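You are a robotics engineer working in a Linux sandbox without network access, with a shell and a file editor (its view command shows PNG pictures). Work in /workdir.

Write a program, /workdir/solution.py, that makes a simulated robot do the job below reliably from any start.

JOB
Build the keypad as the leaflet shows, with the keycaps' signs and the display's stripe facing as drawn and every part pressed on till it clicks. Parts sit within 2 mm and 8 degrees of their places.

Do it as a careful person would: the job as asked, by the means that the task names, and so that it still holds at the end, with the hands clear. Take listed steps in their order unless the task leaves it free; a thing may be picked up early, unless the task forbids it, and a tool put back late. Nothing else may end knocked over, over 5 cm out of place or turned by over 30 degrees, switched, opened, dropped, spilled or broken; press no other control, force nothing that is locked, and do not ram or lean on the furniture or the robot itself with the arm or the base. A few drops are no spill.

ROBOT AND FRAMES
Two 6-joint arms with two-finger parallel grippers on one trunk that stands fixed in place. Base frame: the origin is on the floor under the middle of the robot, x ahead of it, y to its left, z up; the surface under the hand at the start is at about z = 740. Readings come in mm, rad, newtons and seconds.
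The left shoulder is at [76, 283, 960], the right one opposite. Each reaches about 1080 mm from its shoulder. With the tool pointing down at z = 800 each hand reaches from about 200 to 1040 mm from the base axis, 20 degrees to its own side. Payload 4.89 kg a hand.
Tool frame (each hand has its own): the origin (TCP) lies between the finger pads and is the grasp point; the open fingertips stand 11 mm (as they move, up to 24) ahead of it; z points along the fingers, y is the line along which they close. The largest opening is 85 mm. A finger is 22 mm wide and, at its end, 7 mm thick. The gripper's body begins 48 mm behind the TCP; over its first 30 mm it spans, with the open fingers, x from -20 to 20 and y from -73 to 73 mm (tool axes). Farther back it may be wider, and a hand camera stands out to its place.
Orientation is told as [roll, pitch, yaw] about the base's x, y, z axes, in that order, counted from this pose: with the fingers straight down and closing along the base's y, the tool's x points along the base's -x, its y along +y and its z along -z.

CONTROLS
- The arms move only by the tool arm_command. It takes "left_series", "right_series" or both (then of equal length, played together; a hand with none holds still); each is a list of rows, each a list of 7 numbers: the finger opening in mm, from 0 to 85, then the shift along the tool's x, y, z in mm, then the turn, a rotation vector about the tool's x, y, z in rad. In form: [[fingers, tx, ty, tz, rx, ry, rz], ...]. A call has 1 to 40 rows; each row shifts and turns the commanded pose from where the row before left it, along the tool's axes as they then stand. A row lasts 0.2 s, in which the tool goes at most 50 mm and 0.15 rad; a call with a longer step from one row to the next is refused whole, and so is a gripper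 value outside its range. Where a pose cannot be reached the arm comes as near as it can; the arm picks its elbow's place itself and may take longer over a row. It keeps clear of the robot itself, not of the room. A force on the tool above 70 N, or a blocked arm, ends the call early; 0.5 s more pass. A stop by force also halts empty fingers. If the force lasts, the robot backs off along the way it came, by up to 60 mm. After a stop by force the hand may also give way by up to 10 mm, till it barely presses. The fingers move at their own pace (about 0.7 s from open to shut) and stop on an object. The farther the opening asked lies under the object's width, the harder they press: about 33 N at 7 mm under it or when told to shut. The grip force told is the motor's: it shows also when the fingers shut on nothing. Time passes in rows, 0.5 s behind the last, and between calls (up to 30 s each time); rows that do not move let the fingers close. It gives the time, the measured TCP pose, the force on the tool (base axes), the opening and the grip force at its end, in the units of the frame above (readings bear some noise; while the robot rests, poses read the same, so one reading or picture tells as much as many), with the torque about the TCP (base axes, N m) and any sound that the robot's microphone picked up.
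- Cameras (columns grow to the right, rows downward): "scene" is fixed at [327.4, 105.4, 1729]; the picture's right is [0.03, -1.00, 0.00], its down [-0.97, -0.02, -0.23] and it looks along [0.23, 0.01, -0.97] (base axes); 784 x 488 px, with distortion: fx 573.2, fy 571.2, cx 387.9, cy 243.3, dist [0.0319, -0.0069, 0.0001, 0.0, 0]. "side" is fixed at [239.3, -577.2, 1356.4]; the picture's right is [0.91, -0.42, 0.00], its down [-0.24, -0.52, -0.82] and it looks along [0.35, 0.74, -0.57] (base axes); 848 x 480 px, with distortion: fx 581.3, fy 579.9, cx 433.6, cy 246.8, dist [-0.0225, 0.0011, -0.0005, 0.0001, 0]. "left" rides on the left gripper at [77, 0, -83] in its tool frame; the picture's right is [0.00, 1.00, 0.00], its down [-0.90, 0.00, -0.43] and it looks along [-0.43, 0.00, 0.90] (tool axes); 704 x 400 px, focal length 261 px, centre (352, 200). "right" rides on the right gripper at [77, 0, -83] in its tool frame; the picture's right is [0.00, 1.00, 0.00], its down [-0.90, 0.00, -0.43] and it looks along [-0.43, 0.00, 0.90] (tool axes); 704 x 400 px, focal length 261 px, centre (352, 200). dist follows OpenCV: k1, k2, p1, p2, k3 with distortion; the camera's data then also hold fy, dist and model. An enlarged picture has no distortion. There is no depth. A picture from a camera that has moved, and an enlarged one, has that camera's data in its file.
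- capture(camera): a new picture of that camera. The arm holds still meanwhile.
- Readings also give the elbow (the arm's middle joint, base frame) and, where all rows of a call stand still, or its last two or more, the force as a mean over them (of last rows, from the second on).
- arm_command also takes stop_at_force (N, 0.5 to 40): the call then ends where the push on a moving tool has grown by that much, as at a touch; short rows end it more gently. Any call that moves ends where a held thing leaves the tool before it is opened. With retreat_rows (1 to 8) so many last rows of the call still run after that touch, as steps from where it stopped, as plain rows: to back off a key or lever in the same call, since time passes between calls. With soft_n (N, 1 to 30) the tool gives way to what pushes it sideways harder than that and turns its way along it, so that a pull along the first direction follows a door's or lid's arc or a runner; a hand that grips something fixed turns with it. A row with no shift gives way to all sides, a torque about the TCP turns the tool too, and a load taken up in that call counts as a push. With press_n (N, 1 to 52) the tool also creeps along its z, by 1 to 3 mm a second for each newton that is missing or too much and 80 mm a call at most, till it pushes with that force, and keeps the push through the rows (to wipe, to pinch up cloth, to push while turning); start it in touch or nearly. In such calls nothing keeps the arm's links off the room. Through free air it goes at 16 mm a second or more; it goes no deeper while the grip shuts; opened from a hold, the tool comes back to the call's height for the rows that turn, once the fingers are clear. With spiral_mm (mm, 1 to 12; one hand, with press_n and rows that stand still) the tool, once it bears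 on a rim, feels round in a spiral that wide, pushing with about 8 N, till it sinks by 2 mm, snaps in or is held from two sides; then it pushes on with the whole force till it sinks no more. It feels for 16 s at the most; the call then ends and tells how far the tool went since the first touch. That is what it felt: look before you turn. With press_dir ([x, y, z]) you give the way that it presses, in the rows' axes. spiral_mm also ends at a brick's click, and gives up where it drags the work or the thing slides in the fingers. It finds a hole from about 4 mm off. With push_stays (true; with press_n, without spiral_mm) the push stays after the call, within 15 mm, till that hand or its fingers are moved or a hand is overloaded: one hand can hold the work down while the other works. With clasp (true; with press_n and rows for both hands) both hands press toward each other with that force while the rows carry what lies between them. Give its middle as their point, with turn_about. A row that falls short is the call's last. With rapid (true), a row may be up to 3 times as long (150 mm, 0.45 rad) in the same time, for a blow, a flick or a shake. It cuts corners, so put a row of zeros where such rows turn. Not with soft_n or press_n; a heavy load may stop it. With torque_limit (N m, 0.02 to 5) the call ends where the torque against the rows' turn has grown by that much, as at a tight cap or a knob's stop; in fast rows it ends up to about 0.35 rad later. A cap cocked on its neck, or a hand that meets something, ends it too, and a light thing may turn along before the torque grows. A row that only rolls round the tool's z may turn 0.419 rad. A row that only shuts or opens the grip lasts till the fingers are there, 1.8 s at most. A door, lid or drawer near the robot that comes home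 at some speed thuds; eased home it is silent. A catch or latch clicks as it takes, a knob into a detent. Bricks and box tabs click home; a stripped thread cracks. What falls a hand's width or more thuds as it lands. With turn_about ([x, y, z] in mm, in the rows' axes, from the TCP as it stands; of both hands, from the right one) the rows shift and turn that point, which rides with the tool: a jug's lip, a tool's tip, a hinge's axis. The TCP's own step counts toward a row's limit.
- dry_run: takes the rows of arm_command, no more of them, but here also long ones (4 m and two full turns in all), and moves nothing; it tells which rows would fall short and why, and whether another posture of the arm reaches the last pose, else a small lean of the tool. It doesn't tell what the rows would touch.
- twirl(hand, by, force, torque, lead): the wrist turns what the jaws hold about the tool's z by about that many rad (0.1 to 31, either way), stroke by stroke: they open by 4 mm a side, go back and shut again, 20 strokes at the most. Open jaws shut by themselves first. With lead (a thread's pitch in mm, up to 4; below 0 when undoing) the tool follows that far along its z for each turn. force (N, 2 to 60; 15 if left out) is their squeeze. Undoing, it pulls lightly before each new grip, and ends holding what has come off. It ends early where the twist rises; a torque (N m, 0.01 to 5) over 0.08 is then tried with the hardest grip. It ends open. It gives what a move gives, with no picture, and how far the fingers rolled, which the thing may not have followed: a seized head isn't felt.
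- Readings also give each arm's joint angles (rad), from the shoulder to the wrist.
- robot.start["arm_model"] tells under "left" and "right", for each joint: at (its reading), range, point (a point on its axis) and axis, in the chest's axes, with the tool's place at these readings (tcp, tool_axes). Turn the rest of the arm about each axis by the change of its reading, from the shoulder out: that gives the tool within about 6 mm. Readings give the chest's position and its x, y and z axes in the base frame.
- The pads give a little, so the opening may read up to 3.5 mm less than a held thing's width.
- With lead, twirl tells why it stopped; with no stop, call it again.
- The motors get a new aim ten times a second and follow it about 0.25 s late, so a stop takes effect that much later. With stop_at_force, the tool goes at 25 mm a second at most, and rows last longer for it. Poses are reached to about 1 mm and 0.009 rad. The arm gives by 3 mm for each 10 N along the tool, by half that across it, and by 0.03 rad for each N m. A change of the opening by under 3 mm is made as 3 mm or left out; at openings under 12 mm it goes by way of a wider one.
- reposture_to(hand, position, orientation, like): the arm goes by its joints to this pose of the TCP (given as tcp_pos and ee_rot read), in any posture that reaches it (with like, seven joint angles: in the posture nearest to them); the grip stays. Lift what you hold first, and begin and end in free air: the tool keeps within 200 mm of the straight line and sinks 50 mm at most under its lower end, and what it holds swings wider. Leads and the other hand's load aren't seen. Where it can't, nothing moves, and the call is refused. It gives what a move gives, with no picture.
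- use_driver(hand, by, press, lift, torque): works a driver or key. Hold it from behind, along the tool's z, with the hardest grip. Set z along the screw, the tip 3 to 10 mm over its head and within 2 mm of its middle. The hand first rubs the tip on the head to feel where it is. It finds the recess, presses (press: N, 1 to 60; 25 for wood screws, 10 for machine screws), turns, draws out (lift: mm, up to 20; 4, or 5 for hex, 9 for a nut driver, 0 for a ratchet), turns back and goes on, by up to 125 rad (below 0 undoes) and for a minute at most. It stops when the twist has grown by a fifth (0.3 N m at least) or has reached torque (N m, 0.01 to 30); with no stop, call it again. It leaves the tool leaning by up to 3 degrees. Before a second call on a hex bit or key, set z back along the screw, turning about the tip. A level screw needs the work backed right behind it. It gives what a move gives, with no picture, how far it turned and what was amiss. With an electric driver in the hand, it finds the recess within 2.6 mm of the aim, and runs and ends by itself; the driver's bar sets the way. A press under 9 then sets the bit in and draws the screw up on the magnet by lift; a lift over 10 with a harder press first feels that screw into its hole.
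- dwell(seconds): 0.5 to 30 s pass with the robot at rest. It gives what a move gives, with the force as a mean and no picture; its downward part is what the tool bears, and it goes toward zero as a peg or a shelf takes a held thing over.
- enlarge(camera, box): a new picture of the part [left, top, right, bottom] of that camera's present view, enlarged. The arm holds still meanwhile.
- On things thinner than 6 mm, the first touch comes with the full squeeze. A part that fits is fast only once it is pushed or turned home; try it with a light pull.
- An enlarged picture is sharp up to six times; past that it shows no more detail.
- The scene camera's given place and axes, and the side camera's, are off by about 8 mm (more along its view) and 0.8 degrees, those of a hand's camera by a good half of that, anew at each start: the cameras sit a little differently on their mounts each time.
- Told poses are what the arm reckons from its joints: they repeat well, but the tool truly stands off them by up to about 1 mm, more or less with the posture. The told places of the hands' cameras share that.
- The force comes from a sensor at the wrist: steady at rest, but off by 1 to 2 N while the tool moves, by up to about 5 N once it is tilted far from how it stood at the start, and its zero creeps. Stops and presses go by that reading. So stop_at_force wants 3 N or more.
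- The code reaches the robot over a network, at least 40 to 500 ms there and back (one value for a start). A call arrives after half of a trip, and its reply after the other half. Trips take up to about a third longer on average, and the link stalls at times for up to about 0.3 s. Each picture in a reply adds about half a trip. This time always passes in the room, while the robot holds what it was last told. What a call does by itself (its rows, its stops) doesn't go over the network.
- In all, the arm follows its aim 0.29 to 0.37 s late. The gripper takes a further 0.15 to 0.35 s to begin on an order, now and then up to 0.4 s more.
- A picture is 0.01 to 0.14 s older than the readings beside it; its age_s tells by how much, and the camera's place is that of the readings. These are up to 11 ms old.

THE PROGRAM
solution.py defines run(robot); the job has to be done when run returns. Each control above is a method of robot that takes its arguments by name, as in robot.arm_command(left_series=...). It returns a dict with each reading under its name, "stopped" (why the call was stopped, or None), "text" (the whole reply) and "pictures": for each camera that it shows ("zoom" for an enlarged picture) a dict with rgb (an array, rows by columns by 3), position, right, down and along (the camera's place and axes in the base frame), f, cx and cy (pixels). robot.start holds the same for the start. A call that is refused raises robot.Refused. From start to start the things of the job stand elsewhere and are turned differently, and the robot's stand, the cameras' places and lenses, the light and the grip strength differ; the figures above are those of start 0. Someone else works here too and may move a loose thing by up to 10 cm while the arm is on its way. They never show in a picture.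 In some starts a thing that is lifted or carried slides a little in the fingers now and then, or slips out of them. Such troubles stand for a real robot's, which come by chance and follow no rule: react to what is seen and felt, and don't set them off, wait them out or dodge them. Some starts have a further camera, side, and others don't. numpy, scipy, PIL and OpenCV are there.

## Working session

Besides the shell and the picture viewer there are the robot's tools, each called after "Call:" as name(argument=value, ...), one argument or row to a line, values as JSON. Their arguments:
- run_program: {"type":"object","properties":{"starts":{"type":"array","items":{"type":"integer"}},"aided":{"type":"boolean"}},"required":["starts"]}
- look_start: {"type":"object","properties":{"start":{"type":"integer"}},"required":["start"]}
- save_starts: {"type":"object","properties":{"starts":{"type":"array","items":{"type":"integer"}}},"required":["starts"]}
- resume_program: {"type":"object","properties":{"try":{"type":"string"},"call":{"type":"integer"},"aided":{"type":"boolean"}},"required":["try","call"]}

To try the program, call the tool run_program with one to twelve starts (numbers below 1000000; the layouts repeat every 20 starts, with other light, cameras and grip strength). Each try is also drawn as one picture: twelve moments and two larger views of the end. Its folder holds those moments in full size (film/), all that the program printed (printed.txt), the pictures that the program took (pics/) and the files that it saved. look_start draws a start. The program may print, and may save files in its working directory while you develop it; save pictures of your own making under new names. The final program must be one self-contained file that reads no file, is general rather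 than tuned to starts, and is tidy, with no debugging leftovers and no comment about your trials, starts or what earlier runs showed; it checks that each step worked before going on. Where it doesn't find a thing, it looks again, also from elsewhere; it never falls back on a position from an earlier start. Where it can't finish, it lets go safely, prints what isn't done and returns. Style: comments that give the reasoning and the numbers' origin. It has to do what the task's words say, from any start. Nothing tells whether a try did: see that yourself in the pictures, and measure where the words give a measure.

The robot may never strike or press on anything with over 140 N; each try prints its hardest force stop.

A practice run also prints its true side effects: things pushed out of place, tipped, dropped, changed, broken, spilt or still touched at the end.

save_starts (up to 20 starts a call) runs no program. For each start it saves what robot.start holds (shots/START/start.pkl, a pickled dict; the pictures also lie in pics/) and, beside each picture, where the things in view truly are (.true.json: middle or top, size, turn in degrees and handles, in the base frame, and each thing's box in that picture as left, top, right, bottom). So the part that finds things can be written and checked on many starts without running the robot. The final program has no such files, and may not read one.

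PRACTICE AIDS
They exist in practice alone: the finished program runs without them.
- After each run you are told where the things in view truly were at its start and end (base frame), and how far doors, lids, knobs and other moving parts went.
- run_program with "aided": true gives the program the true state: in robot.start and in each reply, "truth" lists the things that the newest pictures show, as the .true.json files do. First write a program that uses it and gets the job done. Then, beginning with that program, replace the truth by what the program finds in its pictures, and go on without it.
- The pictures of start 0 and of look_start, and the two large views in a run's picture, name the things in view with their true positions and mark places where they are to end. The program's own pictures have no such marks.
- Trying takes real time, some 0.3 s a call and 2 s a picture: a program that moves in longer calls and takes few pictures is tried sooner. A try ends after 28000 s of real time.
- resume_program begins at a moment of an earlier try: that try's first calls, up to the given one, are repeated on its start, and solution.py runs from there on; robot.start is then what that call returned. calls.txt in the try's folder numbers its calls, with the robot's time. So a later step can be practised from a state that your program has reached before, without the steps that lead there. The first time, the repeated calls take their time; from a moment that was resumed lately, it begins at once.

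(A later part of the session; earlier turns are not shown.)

```bash
cd /workdir && sed -n 1,380p src/d_job.py
```

```text
# ---------------------------------------------------------------- the job

@dataclass(eq=False)
class Step:
    kind: Kind
    seat: np.ndarray  # the part's pose in the case's frame, once it is home
    entry: float  # it meets its hole, stem or shaft this far above the seat
    label: str


def plan():
    """The leaflet's steps 2 to 7, in their order. The heights follow from the parts' sizes."""
    steps = [Step(SWITCH, pose((*key, -5.0)), 5.0, f"switch {n + 1}") for n, key in enumerate(KEYS)]
    steps.append(Step(DISPLAY, pose((*SLOT, -5.0)), 5.0, "display"))  # stripe toward the back edge
    # Quarter turns as drawn: the arrows point up (yellow), left (blue), down (orange), right (green).
    caps = ((RED, 0), (YELLOW, 1), (WHITE, 0), (PURPLE, 0), (BLUE, 2), (ORANGE, -1), (GREEN, 0), (BLACK, 0))
    steps += [Step(kind, pose((*key, 6.4), turns * QUARTER), 3.6, kind.name)
              for key, (kind, turns) in zip(KEYS, caps)]
    return steps + [Step(KNOB, pose((*shaft, 2.8)), 10.7, side + " knob")
                    for shaft, side in zip(SHAFTS, ("left", "right"))]


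class Trouble(Exception):
    """A step can't be finished."""


TRAVEL_Z = TABLE_Z + 50  # fingertips; a held part then clears the finished keypad (38 mm) by 5 mm
LEVEL = (3, 3, 0, 0, 0, 0.05)  # doubt in the case's pose once its height has been felt


class Job:
    def __init__(self, robot):
        self.hands = Hand(robot, "left"), Hand(robot, "right")
        self.active = None
        self.case = None
        self.case_lost = False
        self.loose = []
        self.leaflet = find_leaflet([])
        self.done = []
        self.vain = 0  # tries in a row to get hold of a stray part
        self.dice = np.random.default_rng(0)
        self.standpoints = itertools.cycle(((0, 230), (-50, 160), (-30, 290)))

    # ------------------------------------------------------------ getting about

    def rise(self, hand):
        if hand.at[2] < TRAVEL_Z - 2:
            hand.move(shifted(hand.aim, z=TRAVEL_Z - hand.at[2]))

    def park(self, hand):
        self.rise(hand)
        hand.move(pose((430, 400 * hand.sign, TABLE_Z + 260)))

    def use(self, hand):
        """One hand works at a time; the other waits high up on its own side."""
        if self.active is not hand:
            self.park(self.hands[hand is self.hands[0]])
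            self.active = hand
            self.case[2, 3] = hand.plate_z  # the two arms reckon it differently by some tenths
        self.rise(hand)
        return hand

    def hand_for(self, at):
        """The hand of that side, but no change of hands for a part near the middle."""
        if self.active and at[1] * self.active.sign > -60:
            return self.active
        return self.hands[int(at[1] < 0)]

    def case_clearance(self, at):
        """Distance from the case's sides; below 0 over the case."""
        local = apply(inverse(self.case), (*at[:2], 0))[:2]
        beyond = abs(local) - np.array(CASE_SIZE) / 2
        return norm(np.maximum(beyond, 0)) + min(beyond.max(), 0)

    def clearance(self, at):
        """Distance from the case or the leaflet, whichever is nearer."""
        return min(self.case_clearance(at), depth_outside(self.leaflet, at))

    def leaflet_foot(self, y):
        """The x at which the leaflet stands, if it does at this y."""
        beside = self.leaflet[abs(self.leaflet[:, 1] - y) < 60]
        return beside[:, 0].min() if len(beside) else math.inf

    def awkwardness(self, hand, frame):
        """A cost for a pose of the hand: its wrist near the stop (3.05 rad), its camera near the leaflet.

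        The camera stands out 100 mm, 90 mm up, where the leaning leaflet is 35 mm behind its foot.
        """
        twist = abs(hand.twist(frame[:3, 3], yaw_of(frame)))
        x, y, _ = apply(pose(frame[:3, 3], yaw_of(frame)), (-100, 0, 0))
        return 0.3 * twist + 100 * (twist > 2.9) + 2 * max(0, 15 - (self.leaflet_foot(y) + 35 - x))

    # ------------------------------------------------------------ looking round

    def survey(self):
        """From 316 mm up, two pictures a hand cover the table as far as the arms reach.

        Each further survey is taken from a little elsewhere.
        """
        if self.active:
            self.park(self.active)
        self.active, views = None, []
        ahead, aside = next(self.standpoints)
        for x in (680, 420):
            for hand in self.hands:
                hand.move(pose((x + ahead, aside * hand.sign, TABLE_Z + 316)), opening=85)
                views.append(hand.enlarge(OVER_FINGERS))
        return views

    def look_down(self, hand, at, yaw=0.0):
        """A view that reaches 130 mm and more to all sides of a point."""
        self.rise(hand)
        hand.move(pose((min(at[0], self.leaflet_foot(at[1])), at[1], TABLE_Z + 210), yaw), opening=85)
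        return hand.enlarge(OVER_FINGERS)

    def note(self, view):
        """Bring the list of loose parts up to date with a view.

        Parts that touch can't be named, so one stays listed until its place is seen to be bare.
        """
        seen, rims = sightings(view), patches(view)[0]

        def stale(old):
            place = np.r_[old.at, TABLE_Z + 7]
            bare = all(cv2.pointPolygonTest(rim, view.project(place).tolist(), False) < 0 for rim in rims)
            in_sight = view.shows(view.project(circle(70) + place)).all()
            return (bare and in_sight) or any(apart(old.at, new.at) < 20 for new in seen)

        listed = [old for old in self.loose if not stale(old)] + seen
        self.loose = [each for each in listed if self.case_clearance(each.at) > 0]

    def listed(self, kind):
        return [each for each in self.loose if each.kind is kind]

    def look_close(self, hand, at, opening):
        """A view from just over a loose part, which also brings the list up to date."""
        hand.move(pose((*at, TABLE_Z + 68)), opening=opening)
        view = hand.look((*at, hand.plate_z - CASE_HEIGHT), 2.2)
        self.note(view)
        return view

    def relist(self, kind):
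        """Survey anew for a kind of part. From that far it may get a wrong name, so if need be
        look closely at the others, first at those whose name is listed most often."""
        print("EVENT survey")  #DBG
        for view in self.survey():
            self.note(view)
        for other in sorted(self.loose, key=lambda each: -len(self.listed(each.kind))):
            if not self.listed(kind) and other.at[0] > TABLE_EDGE:
                print("EVENT close look", other.kind.name, other.at)  #DBG
                self.look_close(self.use(self.hand_for(other.at)), other.at, kind.opening)

    def measure_case(self, view, guess, doubt=LEVEL):
        """The case's pose if enough of its edges fit near the guess, else None."""
        covered = view.hidden.copy()
        for step in self.done:
            view.hide(step.kind.body(guess @ step.seat))
        frame, share = fit([view], CASE, guess, doubt, 2.5)
        pieces = len(outline(view, CASE, frame)[0])
        view.hidden = covered
        print("case", P6(guess), P6(frame), round(share, 2), pieces)  #DBG
        return frame if share > 0.7 and pieces > 25 else None  # 25 pieces: about one side

    def search_case(self, view, near, radius):
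        """Look for the case within radius of a point. Gives its pose, or None."""
        # A built-up case is nearly the same after half a turn, but a push doesn't turn it that far.
        yaws = full_circle(math.radians(3))
        if self.case is not None:
            yaws = yaw_of(self.case) + np.radians(np.arange(-75, 76, 3))
        middle = np.r_[near[:2], view.hand.plate_z]
        overhead = Overhead(view, middle, radius + 110)
        guess = search(overhead, CASE, [pose(middle, yaw) for yaw in yaws], radius)
        if view.hand.calibrated:
            return self.measure_case(view, guess)
        guess = search(view, CASE, [nudged(guess, (0, 0, z, 0, 0, turn)) for z in range(-12, 13, 4)
                                    for turn in np.linspace(-0.04, 0.04, 5)], 12)
        return self.measure_case(view, guess, (5, 5, 10, 0.03, 0.03, 0.1))

    def keep_case(self, hand, frame):
        self.case, self.case_lost = pose(np.r_[frame[:2, 3], hand.plate_z], yaw_of(frame)), False

    def find_case(self, views):
        """Try the large patches of a survey for the case, which with its walls covers 20000 mm^2."""
        large = sorted(large_patches(views), key=lambda patch: abs(math.prod(patch[3]) - 20000))
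        for view, _, middle, _ in large:
            frame = self.search_case(view, middle, 70)
            if frame is not None:
                self.keep_case(view.hand, frame)
                return True
        return False

    def refind_case(self, hand):
        """Look for the case from higher up, where a push of 100 mm to any side is still in the picture."""
        self.rise(hand)
        x, y, z = self.case[:3, 3]
        for height, yaw in ((170, 0), (290, 0), (220, 0.8), (220, -0.8)):
            hand.move(pose((min(x + 30, self.leaflet_foot(y) - 40), y, z + height), yaw))
            frame = self.search_case(hand.look((x, y, z), 1.3), (x, y), height - 30)
            if frame is not None:
                self.keep_case(hand, frame)
                return
        raise Trouble("the case is no longer to be found")

    # ------------------------------------------------------------ calibrating a hand's camera

    def fit_mount(self, hand):
        """Find the camera's place on the hand, all but its height, from four views of the case.

        With the hand turned between the views, an error in that place moves the case about.
        """
        sights = []
        for yaw, offset, zoom in ((0, (25, 0, 130), 1.7), (-1.1, (20, 25, 75), 1.5),
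                                  (0, (0, -30, 50), 1.5), (1.1, (20, 0, 75), 1.5)):
            top = self.case[:3, 3]
            hand.move(pose(top, yaw) @ pose(offset), opening=85)
            view = hand.look(top, zoom)
            frame = self.search_case(view, top, 110)
            if frame is None:
                self.refind_case(hand)
                return False
            self.keep_case(hand, frame)
            if apart(top, frame[:2, 3]) > 25:  # more than the camera's error: it has been pushed
                return False
            sights.append(Edges(view, CASE, frame, 2.0))
        told = hand.mount

        def misses(values):
            hand.mount = nudged(told, values[:6])
            return [edges.misses(nudged(self.case, (*values[6:8], 0, 0, 0, values[8]))) for edges in sights]

        values = np.zeros(9)
        for loss in ("linear", "cauchy"):
            values = least_squares(lambda trial: np.concatenate(misses(trial)), values, x_scale="jac",
                                   loss=loss, f_scale=0.3).x
        print("cal", values, np.array([np.median(abs(e)) for e in misses(values)]))  #DBG
        if max(np.median(abs(each)) for each in misses(values)) > 0.7:  # pixels: three times an edge's noise
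            hand.mount = told
            return False
        self.case = nudged(self.case, (*values[6:8], 0, 0, 0, values[8]))
        return True

    def feel_plate(self, hand):
        """Touch the bare strip between the keys and the slot, which fixes the camera's height."""
        above = pose(apply(self.case, (0, 10.5, 30)), wrap(yaw_of(self.case), math.pi))
        hand.move(above, opening=0)
        touched = not hand.move(shifted(above, z=-42), step=1.5, stop_at_force=4)
        felt = hand.at[2]
        hand.move(above)
        frame = self.measure_case(hand.look(self.case[:3, 3], 1.4), self.case)
        if not touched or frame is None or apart(frame[:2, 3], self.case[:2, 3]) > 2:
            self.refind_case(hand)  # the case has been pushed, so the touch may have been elsewhere
            return False
        hand.mount = shifted(hand.mount, z=felt - hand.plate_z)
        hand.plate_z = self.case[2, 3] = felt
        print("plate", P6(self.case), "mount", P6(hand.mount))  #DBG
        return True

    def calibrate(self, hand):
        self.use(hand)
        hand.calibrated = any(self.fit_mount(hand) for _ in range(4))
        if not (hand.calibrated and any(self.feel_plate(hand) for _ in range(3))):
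            raise Trouble(f"the {hand.side} hand's camera couldn't be calibrated on the case")

    # ------------------------------------------------------------ taking a part that stands on the table

    def finger_clearance(self, sighting, grasp):
        """Room between the open fingers and the case, the leaflet or the other loose parts."""
        half = sighting.kind.opening / 2
        rim = apply(grasp, [(x, y, 0) for x in (-11, 0, 11) for y in (-half - 13, -half, half, half + 13)])
        gaps = [apart(point, other.at) - other.kind.radius
                for point in rim for other in self.loose if other is not sighting]
        return min(gaps + [self.clearance(point) for point in rim])

    def best_seat(self, hand, step, held):
        """Of the turns in which the part looks as drawn, the one that suits the hand best: (cost, seat).

        Among the keys the fingers should close across the rows, which have the wider gap.
        """
        options = []
        for turn in full_circle(step.kind.period or QUARTER):
            seat = step.seat @ pose(yaw=turn)
            target = self.case @ seat @ inverse(held)
            along = abs(math.sin(yaw_of(target) - yaw_of(self.case))) * (step.kind.grip_turn == QUARTER)
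            options.append((self.awkwardness(hand, target) + 2 * along, seat))
        return min(options, key=lambda option: option[0])

    def choose_grasp(self, hand, step, sighting, frame):
        """The grasp that suits the hand best, both here and at the part's place."""
        def cost(grasp):
            return (self.awkwardness(hand, grasp) + self.best_seat(hand, step, inverse(grasp) @ frame)[0]
                    + 0.5 * max(0, 5 - self.finger_clearance(sighting, grasp)))

        return min((frame @ pose((0, 0, step.kind.tip_z), turn) for turn in full_circle(step.kind.grip_turn)),
                   key=cost)

    def take(self, hand, step, near):
        """Measure the part twice, ever closer, and grip it. Gives its pose in the hand, or None."""
        kind, table = step.kind, hand.plate_z - CASE_HEIGHT
        doubt = (3, 3, 0, 0, 0, 0.1 if kind.period else 0)
        wide = self.look_close(hand, near, kind.opening)
        sighting = min(self.listed(kind), key=lambda each: apart(each.at, near), default=None)
        print("wide", [(s.kind.name, s.at) for s in sightings(wide)])  #DBG
        if sighting is None or apart(sighting.at, near) > 25:
            return None
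        turned = [pose((*sighting.at, table), yaw) for yaw in np.arange(0, kind.period or 0.1, 0.1)]
        frame, share = fit([wide], kind.shape, search(wide, kind.shape, turned, 6), doubt)
        grasp = self.choose_grasp(hand, step, sighting, frame)
        print("first", P6(frame), round(share, 2), "clear", round(self.finger_clearance(sighting, grasp), 1))  #DBG
        if share < 0.6 or self.finger_clearance(sighting, grasp) < 0:
            return None
        hand.move(shifted(grasp, z=TRAVEL_Z - grasp[2, 3]))
        hand.move(shifted(grasp, z=table + 32 - grasp[2, 3]))
        better, share = fit([hand.look(kind.middle(frame), kind.zoom)], kind.shape, frame, doubt, 1.6)
        print("second", P6(better), round(share, 2))  #DBG
        if share < 0.6 or not hand.settle(better @ inverse(frame) @ grasp, step=5, stop_at_force=8):
            return None
        hand.grip(0)
        if abs(hand.gap - kind.width) > 1.2:
            hand.grip(kind.opening)
            return None
        self.loose.remove(sighting)
        held = inverse(hand.pose) @ better
        held[1, 3] = 0  # the fingers have centred it
        return held

    def fetch(self, step):
        """Take a part for this step with the nearer hand. Gives its pose in that hand."""
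        def order(sighting):
            at = sighting.at
            return at[0] < TABLE_EDGE, self.hand_for(at) is not self.active, apart(at, self.case[:2, 3])

        tried = self.case[:2, 3]
        for _ in range(3):
            if not self.listed(step.kind):
                self.relist(step.kind)
            sighting = min(self.listed(step.kind), key=order, default=None)
            if sighting is None:
                break
            hand = self.use(self.hand_for(sighting.at))
            held = self.take(hand, step, sighting.at)
            if held is not None:
                return held
            print("EVENT take failed")  #DBG
            again, tried = apart(tried, sighting.at) < 10, sighting.at
            if again:
                break
            self.note(self.look_down(hand, sighting.at))  # someone may have moved it
        raise Astray(tried, hemmed_in=True)

    def free_spot(self, hand, lean):
        """The nearest pose at table height, leaning sideways so much, with room for part and hand."""
        length = 200 if lean > 0.75 else 0  # a hand that leans far lies low over so much of the table

        def cost(option):
            x, y, side = option
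            lane = [(x, y + side * along) for along in range(0, length + 1, 25)]
            gaps = [self.case_clearance(at) - 15 - 100 * self.case_lost for at in lane]
            gaps += [apart(at, other.at) - other.kind.radius for at in lane for other in self.loose]
            gaps += [self.leaflet_foot(at[1]) - x - 15 for at in lane]
            gaps.append(600 - abs(y + 1.7 * side * length))  # keeps the wrist over the table
            return apart((x, y), hand.at) + 20 * max(0, 45 - min(gaps))

        reachable = itertools.product(range(400, 641, 20), hand.sign * np.arange(0, 361, 20), (-1, 1))
        x, y, side = min(reachable, key=cost)
        return pose((x, y, hand.plate_z - CASE_HEIGHT), side * QUARTER, lean)

    def put_down(self, hand, kind, held):
        """Set the held part on a free spot, as upright as the hand can. Gives where it then lies."""
        spot = self.free_spot(hand, righting(held)[0])
        lowest = np.vstack([kind.body(held), rectangle(22, 22)])  # the part or a fingertip
        hang_now, hang_then = (-(lowest @ frame[2, :3]).min() for frame in (hand.pose, spot))
        print("EVENT put down", P6(spot), round(hang_now, 1), round(hang_then, 1))  #DBG
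        height = TRAVEL_Z + max(0, hang_now - 7)
        hand.move(shifted(hand.aim, z=max(0, height - hand.at[2])), step=15)
        # The hand keeps its lean on the way, and changes it only over the free spot.
        leaning = pose(-hand.aim[:3, 3]) @ hand.aim
        hand.move(pose((*spot[:2, 3], height), yaw_of(spot) - hand.yaw) @ leaning, step=25)
        hand.move(shifted(spot, z=hang_then + 25))
```

```bash
cd /workdir && sed -n 380,740p src/d_job.py
```

```text
        hand.move(shifted(spot, z=hang_then + 25))
        if hand.move(shifted(spot, z=hang_then + 5), step=4, stop_at_force=6):
            hand.touch(10)
        print("set at", P6(hand.pose @ held), hand.at[2] - spot[2, 3] - hang_then)  #DBG
        hand.grip(hand.gap + 12)
        self.rise(hand)
        return kind.middle(spot @ held)

    # ------------------------------------------------------------ getting a dropped part back

    def surroundings(self, loose):
        """The case as built so far, the leaflet and these loose parts."""
        top = rectangle(*CASE_SIZE)
        things = [(("wall",), np.vstack([top - (0, 0, 0.1), top - (0, 0, CASE_HEIGHT)])), (("plate",), top)]
        things += [(("hole",), hole + (0, 0, 0.01)) for hole in HOLES]
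        things += [(("steel",), drum(*size, 8) + (*shaft, 0))
                   for shaft in SHAFTS for size in ((13, 2), (6.5, 13))]  # the nut and the shaft
        for step in self.done:
            shape = step.kind.shape
            for paint, corners in zip(shape.paints, shape.solids + shape.marks):
                things.append(((paint,), np.maximum(apply(step.seat, corners), (-math.inf, -math.inf, 0))))
        things = [(paints, apply(self.case, corners)) for paints, corners in things]
        table = self.case[2, 3] - CASE_HEIGHT
        for other in loose:
            bounds = drum(2 * other.kind.radius + 4, other.kind.height, 8) + (*other.at, table)
            things.append((("wood", *other.kind.shape.paints), bounds))
        return Surroundings(things, self.leaflet, table)

    def lying_at(self, x, y):
        """Where the middle of a part that lies there is likely to be."""
        return x, y, self.case[2, 3] + (11 if self.case_clearance((x, y)) < 0 else 8 - CASE_HEIGHT)

    def hunt(self, kind, near):
        """Yield the places where a part may lie, from ever wider looks.

        The last look doesn't trust the list of loose parts, where it may stand under a wrong name.
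        """
        listed = [other for other in self.loose if other.kind is not kind or apart(other.at, near) > 13]
        self.loose = listed
        for wide, known in ((False, listed), (True, listed), (True, [])):
            hand = self.use(self.hand_for(near))
            if wide or self.case_lost or self.case_clearance(near) < 60:
                self.refind_case(hand)
            views = self.survey() if wide else [self.look_down(hand, near, yaw) for yaw in (1.2, -1.2)]
            grid = np.array([[self.lying_at(x, y) for x in range(240, 900, 4)] for y in range(-540, 541, 4)])
            found = [(strength - apart(at, near) / 500 - (at[0] < TABLE_EDGE), at)
                     for strength, at in suspects(kind, views, self.surroundings(known), grid)
                     if wide or apart(at, near) < 220]
            found.sort(key=lambda each: -each[0])
            print("suspects", [(round(float(a), 2), b) for a, b in found[:6]])  #DBG
            for view in views:
                self.note(view)
            yield from (at for _, at in found[:8 if wide else 3])
            yield np.array(self.lying_at(*near))

    def examine(self, kind, near):
        """Look at a place from three sides and from above, and fit the part to what lies there."""
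        hand, views = self.use(self.hand_for(near)), []
        stand = (min(near[0], self.leaflet_foot(near[1]) - 50), near[1], TABLE_Z + 62)
        turn = self.dice.uniform(-0.3, 0.3)  # so that a second look isn't the first over again
        for yaw, ahead in ((turn - 2, 0), (turn, 0), (turn + 2, 0), (hand.sign * -QUARTER, 55)):
            hand.move(pose(stand, yaw) @ pose((ahead, 0, 0)), opening=85)
            views.append(hand.look(near, 1.8))
            case = self.measure_case(views[-1], self.case) if self.case_clearance(near) < 30 else None
            if case is not None:
                self.keep_case(hand, case)
        dbg_state(self, hand, kind, near, 4)  #DBG
        around = self.surroundings([other for other in self.loose if apart(other.at, near) > 15])
        return find_pose(kind, views, around, near, self.dice)

    def locate(self, kind, near):
        """The pose of a part that is astray.

        The part itself fits by over 0.35 in colour and over 0.6 in outline; other things stay
        under 0.05 in the one or under 0.3 in the other. In deep shade only its colour may tell.
        """
        fallback, least = None, 0.6
        for spot in self.hunt(kind, near):
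            frame, colour, share = self.examine(kind, spot)
            print("EVENT examined", spot, P6(frame @ pose((0, 0, kind.height / 2))), round(share, 2), round(colour, 2))  #DBG
            if colour > 0.15 and share > 0.4:
                return frame
            if colour > least:
                fallback, least = frame, colour
        if fallback is None:
            raise Trouble("it is nowhere to be seen")
        return fallback

    def best_of(self, hand, options):
        """The cheapest of some (cost, pose, ...), with more and more left to chance as tries fail."""
        return min(options, key=lambda option: option[0] + self.awkwardness(hand, option[1])
                   + 2 * self.vain * self.dice.random())

    def dislodge(self, hand, kind, frame, room):
        """Push a part gently toward open ground. Gives where it may then lie."""
        _, start, end = self.best_of(hand, free_pushes(kind, frame, room))
        print("EVENT push", P6(start), P6(end), round(_, 1))  #DBG
        hand.move(shifted(start, z=max(10, TRAVEL_Z - start[2, 3])), opening=0)
        if hand.move(start, step=4, stop_at_force=5):
            hand.move(end, step=3, stop_at_force=4)  # more would slide the case
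        pushed = hand.at - start[:3, 3]
        self.rise(hand)
        return kind.middle(frame) + pushed

    def snatch(self, hand, kind, frame):
        """Grip a part however it lies. Gives its pose in the hand.

        Where no grasp has room, the part is pushed instead. Each third try does the other thing.
        """
        room = self.surroundings(self.loose).room_round(frame[:3, 3])
        _, grasp, opening, width, gap = self.best_of(hand, free_grasps(kind, frame, room))
        self.vain += 1
        if (gap < 0) != (self.vain % 3 == 0):
            raise Astray(self.dislodge(hand, kind, frame, room))
        print("EVENT snatch", P6(grasp), round(_, 1), DBG["grasp"][round(_, 4)])  #DBG
        back = grasp @ pose((0, 0, 25))
        above = shifted(back, z=max(0, TRAVEL_Z + 12 - back[2, 3]))
        hand.move(above, opening=opening)
        unloaded = hand.force[2]
        if hand.move(back, step=5, stop_at_force=8):
            hand.settle(grasp, step=3, stop_at_force=8)
        if norm(hand.at - grasp[:3, 3]) < 2.5:
            hand.grip(0)
            held = inverse(hand.pose) @ frame
            if abs(hand.gap - width) < 3:
                hand.move(shifted(hand.aim, z=8), step=4)
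                if unloaded - hand.force[2] < 2:  # if the part is wedged, the case's 6 N come along
                    self.vain = 0
                    return held
                print("EVENT wedged", unloaded, hand.force)  #DBG
                hand.move(shifted(hand.aim, z=-8), step=4)
            hand.grip(opening)
        print("EVENT snatch failed", hand.gap, hand.at - grasp[:3, 3])  #DBG
        hand.move(above)
        raise Astray(kind.middle(frame), hemmed_in=True)

    def recover(self, step, astray):
        """Find a part that is astray.

        True if it has fallen into its own place, False if it stands free on the table. Any other
        way it is picked up and set down better, and is astray once more.
        """
        kind = step.kind
        frame = self.locate(kind, astray.near)
        middle = kind.middle(frame)
        self.loose = [other for other in self.loose if apart(other.at, middle) > 13]
        off = inverse(self.case @ step.seat) @ frame
        if frame[2, 2] > 0.98:  # upright within 11 degrees
            if norm(off[:3, 3]) < 3 and abs(wrap(yaw_of(off), kind.period or 0.1)) < 0.15:
                return True
            on_table = frame[2, 3] < self.case[2, 3] - CASE_HEIGHT + 3
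            if on_table and self.clearance(middle) > 30 and not astray.hemmed_in:
                self.loose.append(Sighting(kind, middle[:2]))
                self.vain = 0
                return False
        hand = self.use(self.hand_for(middle))
        raise Astray(self.put_down(hand, kind, self.snatch(hand, kind, frame)))

    # ------------------------------------------------------------ mounting a part

    def in_hand(self, hand, kind, held):
        """The part's pose in the hand, or None if it has slid or turned in the fingers.

        One camera can hardly tell a shift along its view, so the height stays as gripped. The pads
        square a part to about a degree.
        """
        reckoned, doubt = hand.pose @ held, (1.5, 1.5, 0, 0, 0, 0.01 * (kind.period > 0))
        frame, share = fit([hand.look(hand.at, kind.zoom)], kind.shape, reckoned, doubt)
        print("held", P6(held), P6(inverse(hand.pose) @ frame), round(share, 2))  #DBG
        off = inverse(reckoned) @ frame
        steady = share > 0.6 and norm(off[:3, 3]) < 1.5 and abs(yaw_of(off)) < 0.05
        if steady and abs(hand.gap - kind.width) < 1.5:
            return inverse(hand.pose) @ frame
        print("EVENT slid", P6(held), P6(inverse(hand.pose) @ frame), round(share, 2))  #DBG
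        print(f"The {kind.name} no longer sits as it was gripped; it will be taken anew.")
        return None

    def over_seat(self, seat, held, height):
        """The upright pose of the hand that has the held part this high over its seat."""
        frame = self.case @ seat @ inverse(held)
        upright = pose(frame[:3, 3], yaw_of(frame))
        return shifted(upright, *(apply(self.case @ seat, (0, 0, height)) - apply(upright, held[:3, 3])))

    def bring(self, hand, step, held):
        """Carry the part to just over its place, and measure it and the case there.

        Gives the seat and the part's pose in the hand, or None if the part has to be put down.
        """
        def view_of_case(zoom):
            view = hand.look(self.case[:3, 3], zoom)
            view.hide(step.kind.body(hand.pose @ held))
            return view

        for _ in range(3):
            seat = self.best_seat(hand, step, held)[1]
            above = self.over_seat(seat, held, step.entry + 6)
            self.rise(hand)
            hand.move(shifted(above, z=TRAVEL_Z - above[2, 3]), step=25)
            arrived = hand.move(above, step=5, stop_at_force=6)
            held = self.in_hand(hand, step.kind, held)
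            if held is None:
                return None
            case = self.measure_case(view_of_case(1.4), self.case)
            if case is not None and arrived:
                self.keep_case(hand, case)
                return seat, held
            print("EVENT case moved", arrived)  #DBG
            self.rise(hand)
            case = self.search_case(view_of_case(1), self.case[:2, 3], 110)  # someone may have pushed it
            if case is None:
                break
            self.keep_case(hand, case)
        self.case_lost = True
        return None

    def insert(self, hand, step, seat, held):
        """Set the part in and press it. True if it is in its place, if perhaps not yet home.

        The chamfers lead it in from about 1 mm off. If it stays on the rim, it tries all round.
        """
        home = self.over_seat(seat, held, 0)[2, 3]
        rim = home + 0.7 * step.entry  # a part that has gone in waits 1 to 2 mm over its seat
        clicks = hand.clicks + 1
        for offset in ((0, 0, 0), *circle(2.6, 0, 6)):
            hand.settle(shifted(self.over_seat(seat, held, step.entry + 2), *offset), stop_at_force=6)
            hand.touch(step.entry + 5)
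            print("touch", P6(inverse(self.case @ seat) @ hand.pose @ held))  #DBG
            if hand.at[2] > rim:
                print("on rim", P6(inverse(self.case @ seat) @ hand.pose @ held))  #DBG
                hand.press(clicks, rim - 0.5, force=12)
            if hand.at[2] < rim:
                hand.press(clicks, home - 2)
            if hand.at[2] < rim or hand.clicks >= clicks:
                print("pressed", P6(inverse(self.case @ seat) @ hand.pose @ held), hand.clicks - clicks)  #DBG
                return True
            print("EVENT peck missed", P6(inverse(self.case @ seat) @ hand.pose @ held))  #DBG
        print("EVENT not inside", hand.at[2] - home)  #DBG
        self.case_lost = True
        return False

    def place(self, step):
        """Fetch a part and leave it in its place. True if it has clicked there."""
        held = self.fetch(step)
        hand = self.active
        clicks = hand.clicks
        placing = self.bring(hand, step, held)
        if not (placing and self.insert(hand, step, *placing)):
            raise Astray(self.put_down(hand, step.kind, held))
        hand.grip(hand.gap + 3.6)  # about the least that the gripper does; it fits between the caps
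        self.rise(hand)
        return hand.clicks > clicks

    def press_on_top(self, step):
        """Press a part that is in its place with the shut fingertips. True if it is then home.

        One that takes the whole force without a click was home before, unless it stands on a rim.
        """
        hand = self.use(self.hand_for(self.case[:2, 3]))
        self.refind_case(hand)
        top = step.kind.height + step.seat[2, 3] + hand.plate_z
        above = pose((*apply(self.case, step.seat[:3, 3])[:2], TRAVEL_Z))
        clicks = hand.clicks + 1
        hand.move(above, opening=0)
        hand.touch(TRAVEL_Z - top + 3)
        print("EVENT top press", round(hand.at[2] - top, 1))  #DBG
        hand.press(clicks, top - 2)
        print("EVENT top pressed", round(hand.at[2] - top, 1), hand.clicks - clicks)  #DBG
        home = hand.clicks >= clicks or abs(hand.at[2] - top) < 1.8  # half a rim's 3.6 mm
        self.rise(hand)
        return home

    def mount(self, step, astray=None):
        for _ in range(40):  # turning an upside-down part over takes four rounds, freeing a wedged one ten
            try:
                lies_in = astray is not None and self.recover(step, astray)
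                if (not lies_in and self.place(step)) or self.press_on_top(step):
                    self.done.append(step)
                    return
                astray = Astray(apply(self.case, step.seat[:3, 3]))
            except Astray as news:
                astray = news
        raise Trouble("it couldn't be brought home")

    def missing(self, steps):
        """Those of these steps whose parts show in their places from none of three sides.

        Out of glare, a part's outline fits by 0.7 or more where it sits, by under 0.4 on the bare place.
        """
        hand = self.use(self.hand_for(self.case[:2, 3]))
        self.refind_case(hand)
        doubt = (1, 1, 0, 0, 0, 0)
        for yaw in (0, 1.3, -1.3):
            if steps:
                hand.move(pose(self.case[:3, 3], yaw) @ pose((40, 0, 70)), opening=85)
                view = hand.look(self.case[:3, 3], 1.6)
                dbg_state(self, hand, KNOB, self.case[:3, 3], 1)  #DBG
                print("EVENT final", np.array([fit([view], step.kind.shape, self.case @ step.seat, doubt)[1] for step in steps]))  #DBG
                steps = [step for step in steps
                         if fit([view], step.kind.shape, self.case @ step.seat, doubt)[1] < 0.5]
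        return steps

    def build(self, steps):
        for _ in range(3):
            views = self.survey()
            if self.find_case(views):
                break
        else:
            raise Trouble("the case wasn't found")
        self.leaflet = find_leaflet(views)
        for hand in self.hands:
            self.calibrate(hand)
        self.leaflet = find_leaflet(views)  # the same pictures now tell more exactly
        print("leaflet", self.leaflet[[0, 22]])  #DBG
        for view in views:
            self.note(view)
        print(sorted((s.kind.name, s.at.round().tolist()) for s in self.loose))  #DBG
        for step in steps:
            print("=====", step.label); DBG["tag"] = step.label  #DBG
            self.mount(step)
        in_sight = steps[len(KEYS):]  # a keycap shows for its switch, and takes it down with it
        for step in self.missing(in_sight):
            self.done.remove(step)
            self.mount(step, Astray(apply(self.case, step.seat[:3, 3])))
        if sum(hand.clicks for hand in self.hands) < len(steps):  # a click went unheard, or a part popped out
            for step in in_sight:
                if not self.press_on_top(step):
                    self.done.remove(step)
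                    raise Trouble("it doesn't sit at its height")

    def withdraw(self, hand):
        """Leave on the table whatever the hand still holds, and take the hand out of the way."""
        if hand.holding:
            hand.holding = False  # a slip now is no reason to stop
            self.rise(hand)
            hand.move(pose((*self.free_spot(hand, 0)[:2, 3], TRAVEL_Z), hand.yaw), step=25)
            hand.touch(TRAVEL_Z - TABLE_Z)
            hand.grip(hand.gap + 12)
        self.park(hand)


def run(robot):
    job, steps = Job(robot), plan()
    try:
        job.build(steps)
        print("The keypad is built.")
    except (Trouble, robot.Refused) as trouble:
        left = [step.label for step in steps if step not in job.done]
        print(f"Not done: {', '.join(left)}. Stopped at the first of these: {trouble}.")
    dbg_save(job)  #DBG
    for hand in job.hands:
        job.withdraw(hand)
```

```bash
cd /workdir && cat dev/conf.py && cat dev/cases.py && cat /tmp/c0.txt /tmp/c1.txt | grep -v '^   pose' | cut -c1-260 | head -70
```

```text
import sys
sys.path.insert(0,'/workdir/dev')
from cases import *
import collections
cv2.setNumThreads(1)
part=int(sys.argv[1])
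by=collections.defaultdict(list)
for e in all_cases():
    if e[4]>0.35 and e[3]>0.6: by[e[2]['kind']].append(e)
rng=np.random.default_rng(1)
order=[s.kind for s in plan()]; rank={k.name:order.index(k) for k in KINDS}
jobs=[]
for name,es in by.items():
    for i in rng.permutation(len(es))[:4]: jobs.append(es[i])
for run,n,c,share,col,l in jobs[part::2]:
    job,kind,views,around=rebuild(run,c)
    out=[]
    for other in KINDS:
        if rank[other.name]>rank[kind.name]: continue   # only what is sought while this part is still loose
        f,cc,ss=find_pose(other,views,around,c['near'],np.random.default_rng(0))
        if other is kind or cc>0.03: out.append(f"{'*'*(other is kind)}{other.name[:6]} {cc:.2f}/{ss:.2f}{'!'*int(other is not kind and (cc>0.15 and ss>0.4 or cc>0.6))}")
    print(run,n,kind.name,':',*out,sep='  ',flush=True)
import sys,re
sys.path.insert(0,'/workdir/dev')
from lib import *
def rebuild(run,c):
    job=Job.__new__(Job); job.case=c['case']; job.done=plan()[:c['done']]
    K={k.name:k for k in KINDS}
    job.loose=[Sighting(K[n],a) for n,a in c['loose']]
    job.leaflet=c['leaflet'] if c['leaflet'].shape[1]==3 else find_leaflet([view(run,i) for i in range(4)])
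    views=[view(run,i) for i in c['views']]
    return job,K[c['kind']],views,job.surroundings([o for o in job.loose if apart(o.at,c['near'])>15])
def all_cases(pattern='runs/0*'):
    for r in sorted(glob.glob(pattern)):
        run=r.split('/')[-1]
        try: L,_=load(run); ex=[l for l in open(r+'/log.txt') if l.startswith('EVENT examined')]
        except Exception: continue
        cs=[c for c in L.get('cases',[]) if len(c['views'])==4 and 'leaflet' in c]
        if len(cs)!=len(ex): continue
        for n,(c,l) in enumerate(zip(cs,ex)):
            try: share,col=map(float,l.split(')')[-1].split())
            except ValueError: continue
            yield run,n,c,share,col,l
if __name__=='__main__':
    import collections
    C=collections.Counter()
    for run,n,c,share,col,l in all_cases(): C[c['kind'],col>0.15 and share>0.4]+=1
    print(sorted(C.items()))
024_start8  19  switch  :  *switch 0.56/0.85
025_start12  5  switch  :  *switch 0.64/0.96
025_start14  12  display  :  switch 0.60/0.38!  *displa 0.66/0.81
024_start8  20  display  :  switch 0.85/0.23!  *displa 0.85/0.88
025_start12  11  red keycap  :  switch 0.05/0.28  *red ke 0.67/0.95
025_start14  14  red keycap  :  switch 0.14/0.28  *red ke 0.94/0.96
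024_start10  7  yellow keycap  :  *yellow 0.69/0.90
025_start12  13  yellow keycap  :  switch 0.05/0.50  *yellow 0.93/0.84
025_start11  7  purple keycap  :  *purple 0.93/0.84
024_start27  9  purple keycap  :  *purple 0.73/0.81
024_start8  29  blue keycap  :  switch 0.10/0.29  red ke 0.07/0.83  purple 0.04/0.83  *blue k 0.88/0.98
032_start128  4  blue keycap  :  *blue k 0.68/0.82
025_start12  17  orange keycap  :  switch 0.05/0.33  red ke 0.05/0.73  yellow 0.10/0.88  white  0.04/0.65  blue k 0.04/0.88  *orange 0.94/0.88
024_start9  17  orange keycap  :  yellow 0.04/0.92  *orange 0.96/0.92
024_start8  37  green keycap  :  yellow 0.72/0.28!  orange 0.04/0.38  *green  0.88/0.95
032_start127  8  green keycap  :  switch 0.06/0.29  red ke 0.07/0.69  purple 0.04/0.67  blue k 0.07/0.76  *green  0.91/0.76
024_start27  13  black keycap  :  switch 0.29/0.25  white  0.16/0.60!  *black  0.37/0.64
027_start18  4  black keycap  :  switch 0.76/0.39!  white  0.39/0.73!  *black  0.76/0.88
025_start12  25  knob  :  *knob 0.79/0.88  yellow 0.82/0.28!  orange 0.09/0.38
026_start14  1  knob  :  switch 0.19/0.22  displa 0.16/0.16  *knob 0.44/0.32  red ke 0.26/0.50!  yellow 0.49/0.32  white  0.38/0.09  orange 0.09/0.37  black  0.16/0.26
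025_start14  17  white keycap  :  switch 0.63/0.48!  *white  0.94/0.86
027_start19  1  white keycap  :  switch 0.62/0.40!  *white  0.91/0.88
025_start12  1  switch  :  *switch 0.44/0.83
024_start8  18  switch  :  *switch 0.49/0.73
024_start8  21  display  :  switch 0.79/0.44!  *displa 0.76/0.89
024_start10  3  display  :  switch 0.84/0.23!  *displa 0.75/0.85
024_start10  4  red keycap  :  switch 0.23/0.22  *red ke 0.65/0.87
025_start12  12  red keycap  :  switch 0.22/0.29  *red ke 0.94/0.93
024_start9  10  yellow keycap  :  switch 0.06/0.37  *yellow 0.96/0.91
025_start11  6  yellow keycap  :  switch 0.04/0.39  *yellow 0.95/0.88
025_start11  8  purple keycap  :  *purple 0.70/0.89
024_start8  27  purple keycap  :  switch 0.09/0.26  red ke 0.05/0.80  *purple 0.93/0.97
024_start10  10  blue keycap  :  switch 0.06/0.34  white  0.04/0.68  *blue k 0.91/0.92
025_start13  12  blue keycap  :  switch 0.15/0.31  red ke 0.07/0.82  purple 0.05/0.82  *blue k 0.86/1.00
024_start27  11  orange keycap  :  switch 0.04/0.41  red ke 0.03/0.68  yellow 0.08/0.80  *orange 0.89/0.80
025_start14  20  orange keycap  :  switch 0.05/0.35  red ke 0.04/0.67  yellow 0.09/0.85  white  0.03/0.63  *orange 0.93/0.84
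024_start8  41  green keycap  :  switch 0.10/0.29  red ke 0.07/0.81  purple 0.04/0.81  blue k 0.08/0.96  *green  0.92/0.96
025_start12  21  green keycap  :  *green  0.69/0.93
027_start17  3  black keycap  :  switch 0.75/0.39!  white  0.51/0.75!  *black  0.87/0.91
024_start9  22  black keycap  :  switch 0.73/0.49!  white  0.33/0.75!  *black  0.85/0.84
025_start11  23  knob  :  *knob 0.72/0.76  yellow 0.87/0.48!  orange 0.12/0.51
026_start14  6  knob  :  switch 0.25/0.24  displa 0.23/0.21  *knob 0.50/0.35  red ke 0.29/0.52!  yellow 0.55/0.36  white  0.43/0.16  blue k 0.05/0.24  orange 0.08/0.35  black  0.27/0.23
024_start8  26  white keycap  :  switch 0.63/0.49!  *white  0.90/0.86
032_start117  1  white keycap  :  switch 0.62/0.48!  *white  0.92/0.91
```

```bash
cd /workdir && cat src/c_hand.py && cat src/x_inject.py src/x_strip.py src/dbg.py mk.sh
```

```text
# ---------------------------------------------------------------- one arm

TIPS = 24.2  # the fingertips stand this far ahead of the TCP at small openings
TOOL_AXES = np.array([-1.0, 1.0, -1.0])  # the tool's axes in the hand's frame
OVER_FINGERS = (132, 0, 572, 250)  # the part of a hand camera's picture that open fingers leave free


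class Astray(Exception):
    """A part has slipped out, has been put aside or can't be taken: it has to be looked for."""

    def __init__(self, near, hemmed_in=False):
        self.near, self.hemmed_in = np.array(near[:2]), hemmed_in


class Hand:
    """An arm. Its frame lies between the fingertips: z up the fingers, y along their closing
    line, x away from the camera. With the fingers straight down, only its yaw is left."""

    def __init__(self, robot, side):
        self.robot, self.side = robot, side
        self.sign = 1 if side == "left" else -1
        self.read(robot.start)
        self.aim, self.yaw = self.pose.copy(), yaw_of(self.pose)
        self.opening = min(self.gap, 85.0)
        told = robot.start["pictures"][side]
        camera = pose(told["position"])
        axes = np.array([told["right"], told["down"], told["along"]]).T
        camera[:3, :3] = Rotation.from_matrix(axes).as_matrix()
        self.mount = inverse(self.pose) @ camera  # up to 10 mm off until it is calibrated
        self.lens = told["f"], np.array([told["cx"], told["cy"]])
        self.plate_z = TABLE_Z + CASE_HEIGHT
        self.calibrated = False
        self.holding = False
        self.clicks = 0  # parts heard to snap home, less those heard to pop out again

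    def read(self, reply):
        roll, pitch, yaw = reply[self.side + "_ee_rot"]
        self.pose = pose(reply[self.side + "_tcp_pos"], yaw, pitch, roll) @ pose((0, 0, -TIPS))
        self.gap = reply[self.side + "_finger_gap"]
        self.force = np.array(reply[self.side + "_ft_force"])

    @property
    def at(self):
        return self.pose[:3, 3]

    def fingers(self):
        """The pads (7 mm thick), their backs and their links as convex solids in the hand's frame."""
        inner = self.gap / 2
        lift = np.interp(self.gap, (22, 40, 60, 85), (0, 1.5, 5.5, 13))  # they swing up as they open
        profiles = (((0, 0), (7, 0), (7, 45), (0, 45)),
                    ((5, 6), (11, 6), (14, 12), (16, 50), (5, 50)),
                    ((5, 34), (20, 34), (60 - inner, 66), (-inner, 66)))
        return [np.array([(x, side * (inner + out), z + lift) for x in (-11, 11) for out, z in profile])
                for side in (-1, 1) for profile in profiles]

    def twist(self, at, yaw):
        """The wrist's angle for this yaw over this point. It is 0 along the way from the shoulder."""
        return wrap(yaw - math.atan2(at[1] - 283 * self.sign, at[0] - 76))

    def wrist_yaw(self, frame):
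        """The yaw of a pose, give or take the full turns that bring it within the wrist's range."""
        at = frame[:3, 3]
        return self.twist(at, yaw_of(frame)) - self.twist(at, 0)

    def command(self, rows, **options):
        series = {self.side + "_series": np.array(rows, float).tolist()}
        reply = self.robot.arm_command(**series, **options)
        self.read(reply)
        heard = str(reply.get("heard"))
        self.clicks += heard.count("snap") + heard.count("click") - heard.count("pop")
        dbg_call(self, rows, options, reply)  #DBG
        return reply

    def move(self, target, opening=None, step=45.0, **options):
        """Go straight to a pose, at most step mm and 0.14 rad a row. True if nothing stopped the hand."""
        if opening is not None:
            self.opening = opening
        here, there = (frame @ pose((0, 0, TIPS)) for frame in (self.aim, target))
        # Yaw and lean are blended apart, so that the wrist never takes the way over its stop.
        yaw = self.wrist_yaw(target)
        start, end = (np.r_[frame[:3, 3], angle, turn_of(pose(yaw=-angle) @ frame)]
                      for frame, angle in ((here, self.yaw), (there, yaw)))
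        way = end - start
        count = math.ceil(max(1, norm(way[:3]) / step, (abs(way[3]) + norm(way[4:])) / 0.14))
        path = [nudged(pose(stage[:3], stage[3]), np.r_[0, 0, 0, stage[4:]])
                for stage in np.linspace(start, end, count + 1)]
        changes = [inverse(before) @ after for before, after in zip(path, path[1:])]
        rows = [[self.opening, *each[:3, 3] * TOOL_AXES, *turn_of(each) * TOOL_AXES] for each in changes]
        free = not any(self.command(rows[n:n + 40], **options)["stopped"] for n in range(0, count, 40))
        self.aim = target.copy()
        self.follow_readings(free)
        self.check_hold()
        return free

    def follow_readings(self, free):
        """Rows are steps from the commanded pose, which isn't told. A stop puts it where the hand is;
        else keep the reckoning of it within the 0.7 mm and 0.007 rad by which the arm may stand off."""
        if not free:
            self.aim = self.pose.copy()
        elif norm(self.force) < 4:  # under a load the arm gives way
            off = inverse(self.pose) @ self.aim
            limit = np.repeat((0.7, 0.007), 3)
            self.aim = nudged(self.pose, np.clip(np.r_[off[:3, 3], turn_of(off)], -limit, limit))
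        self.yaw = self.wrist_yaw(self.aim)

    def check_hold(self):
        if self.holding and self.gap < 3:
            self.holding = False
            print("EVENT lost", self.at)  #DBG
            print(f"A part has slipped out of the {self.side} hand; it will be looked for.")
            raise Astray(self.at)

    def settle(self, target, **options):
        """Move, then aim off by what is left: the arm only stops on a grid of about 1 mm."""
        free = self.move(target, **options)
        for _ in range(2):
            miss = target[:3, 3] - self.at
            if not free or abs(miss).max() < 0.6:
                break
            free = self.move(shifted(self.aim, *(0.8 * miss * (abs(miss) >= 0.6))))
        return free

    def grip(self, opening):
        self.opening = opening
        self.command([[opening, 0, 0, 0, 0, 0, 0]])
        self.holding = opening == 0 and self.gap > 3

    def touch(self, depth):
        """Go down slowly until the hand meets something, by at most depth."""
        self.move(shifted(self.aim, z=-depth), step=1.5, stop_at_force=6)

    def press(self, clicks, floor, force=38):
        """Push down until so many clicks are counted, the force is passed or the hand is under floor.

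        Push fits take 30 N at most. A step of 1.7 mm adds 4.5 N, near the trunk up to 11 N.
        The arm is a spring that pushes outward with a third of its load, enough to drag the
        case or to pry a switch loose, so each step also gives way sideways.
        """
        for _ in range(14):
            if self.clicks >= clicks or self.force[2] > force or self.at[2] < floor:
                break
            self.move(shifted(self.aim, *(0.13 * self.force[:2]), -1.7))
        self.move(self.pose if self.force[2] > 4 else self.aim)  # takes the load off

    def look(self, point, zoom):
        """An enlarged picture round a point."""
        f, centre = self.lens
        local = apply(inverse(self.pose @ self.mount), point)
        half = centre / zoom
        middle = np.clip(local[:2] / local[2] * f + centre, half, 2 * centre - half)
        return self.enlarge([*(middle - half), *(middle + half)])

    def enlarge(self, box):
        reply = self.robot.enlarge(camera=self.side, box=[float(v) for v in box])
        dbg_view(self, reply["pictures"]["zoom"])  #DBG
        return View(reply["pictures"]["zoom"], self)

_bring, _run, _RNG, _SEEN = Job.bring, run, [None], set()
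def bring(job, hand, step, held):
    rng = _RNG[0]
    if step.label not in _SEEN and rng.random() < (0.3 if step.kind is SWITCH else 0.8):
        _SEEN.add(step.label)
        job.rise(hand)
        goal = job.case @ job.best_seat(hand, step, held)[1] @ inverse(held)
        way = goal[:2, 3] - hand.at[:2]
        d = way / np.linalg.norm(way)
        spot = goal[:2, 3] - d * min(rng.uniform(0, 90), np.linalg.norm(way))
        yaw = yaw_of(goal) + rng.uniform(-.4, .4)
        hand.move(pose((*(spot - 45 * d), TRAVEL_Z), yaw), step=25)
        hand.holding = False
        hand.move(pose((*(spot + 5 * d), TRAVEL_Z), yaw), step=rng.uniform(5, 14), opening=hand.gap + 8)
        print("EVENT lost inject")
        raise Astray(hand.at)
    _SEEN.add(step.label)
    return _bring(job, hand, step, held)
Job.bring = bring
def run(robot):
    _RNG[0] = np.random.default_rng(int(robot.start["pictures"]["scene"]["rgb"].sum()) % 100000)
    _run(robot)
    print("The keypad: end")

_bring, _SEEN = Job.bring, set()
def bring(job, hand, step, held):
    if step.label not in _SEEN and step.kind in (WHITE, BLACK):
        _SEEN.add(step.label)
        job.rise(hand)
        seat = min((pose((8 if step.kind is BLACK else -15, 10.6, 0), t) for t in full_circle(QUARTER)),
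                   key=lambda s: job.awkwardness(hand, job.case @ s @ inverse(held)))
        above = job.over_seat(seat, held, 13)
        hand.move(shifted(above, z=TRAVEL_Z - above[2, 3]), step=25)
        hand.settle(above, step=5)
        hand.grip(hand.gap + 5)
        print("EVENT lost inject")
        raise Astray(hand.at)
    return _bring(job, hand, step, held)
Job.bring = bring

import pickle,builtins
_LOG=open('log.txt','w',buffering=1) if __name__!='solution' else None
def print(*a,**k):
    builtins.print(*a,**k,file=_LOG)
    if str(a[0]).startswith(DBG['say']): builtins.print(DBG['n'],DBG['tag'],*a)
np.set_printoptions(suppress=True,linewidth=200,precision=2)
DBG=dict(views=[],n=0,tag='',cases=[],truth=None,grasp={},say=('Not ','The keypad'))
def P6(T): return '(%.1f %.1f %.1f | %.1f %.1f %.1f)'%(*T[:3,3],*np.degrees(Rotation.from_matrix(T[:3,:3]).as_euler('xyz')))
def dbg_call(h,rows,options,r):
    DBG['n']+=1; DBG['truth']=r.get('truth')
    snd='HEARD '+str(r['heard']) if r.get('heard') else ''
    print('   #%d'%DBG['n'],h.side[0],len(rows),P6(h.pose),'gap',h.gap,'F',h.force,options or '',(r['stopped'] or '')[:95],snd)
def dbg_view(h,pic):
    DBG['n']+=1; print('   #%d view %d'%(DBG['n'],len(DBG['views'])))
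    DBG['views'].append(dict(n=DBG['n'],pic={k:v for k,v in pic.items() if k!='rgb'},side=h.side,pose=h.pose.copy(),gap=h.gap,mount=h.mount.copy(),tag=DBG['tag']))
def dbg_save(job=None):
    pickle.dump(dict(views=DBG['views'],cases=DBG['cases'],mounts={h.side:h.mount for h in job.hands} if job else None),open('log.pkl','wb'))
def dbg_state(job,hand,kind,near,nviews,**more):
    DBG['cases'].append(dict(case=job.case.copy(),done=len(job.done),loose=[(s.kind.name,s.at.copy()) for s in job.loose],leaflet=job.leaflet,kind=kind.name,near=np.array(near),plate_z=hand.plate_z,views=list(range(len(DBG['views'])-nviews,len(DBG['views']))),truth=DBG['truth'],**more))
#!/bin/bash
cd /workdir
if [ "$1" = final ]; then cat src/a_geometry.py src/b_vision.py src/b2_stray.py src/c_hand.py src/d_job.py | grep -v '#DBG' > solution.py
else cat src/a_geometry.py src/dbg.py src/b_vision.py src/b2_stray.py src/c_hand.py src/d_job.py $1 > solution.py; fi
python3 -c "import solution"
```

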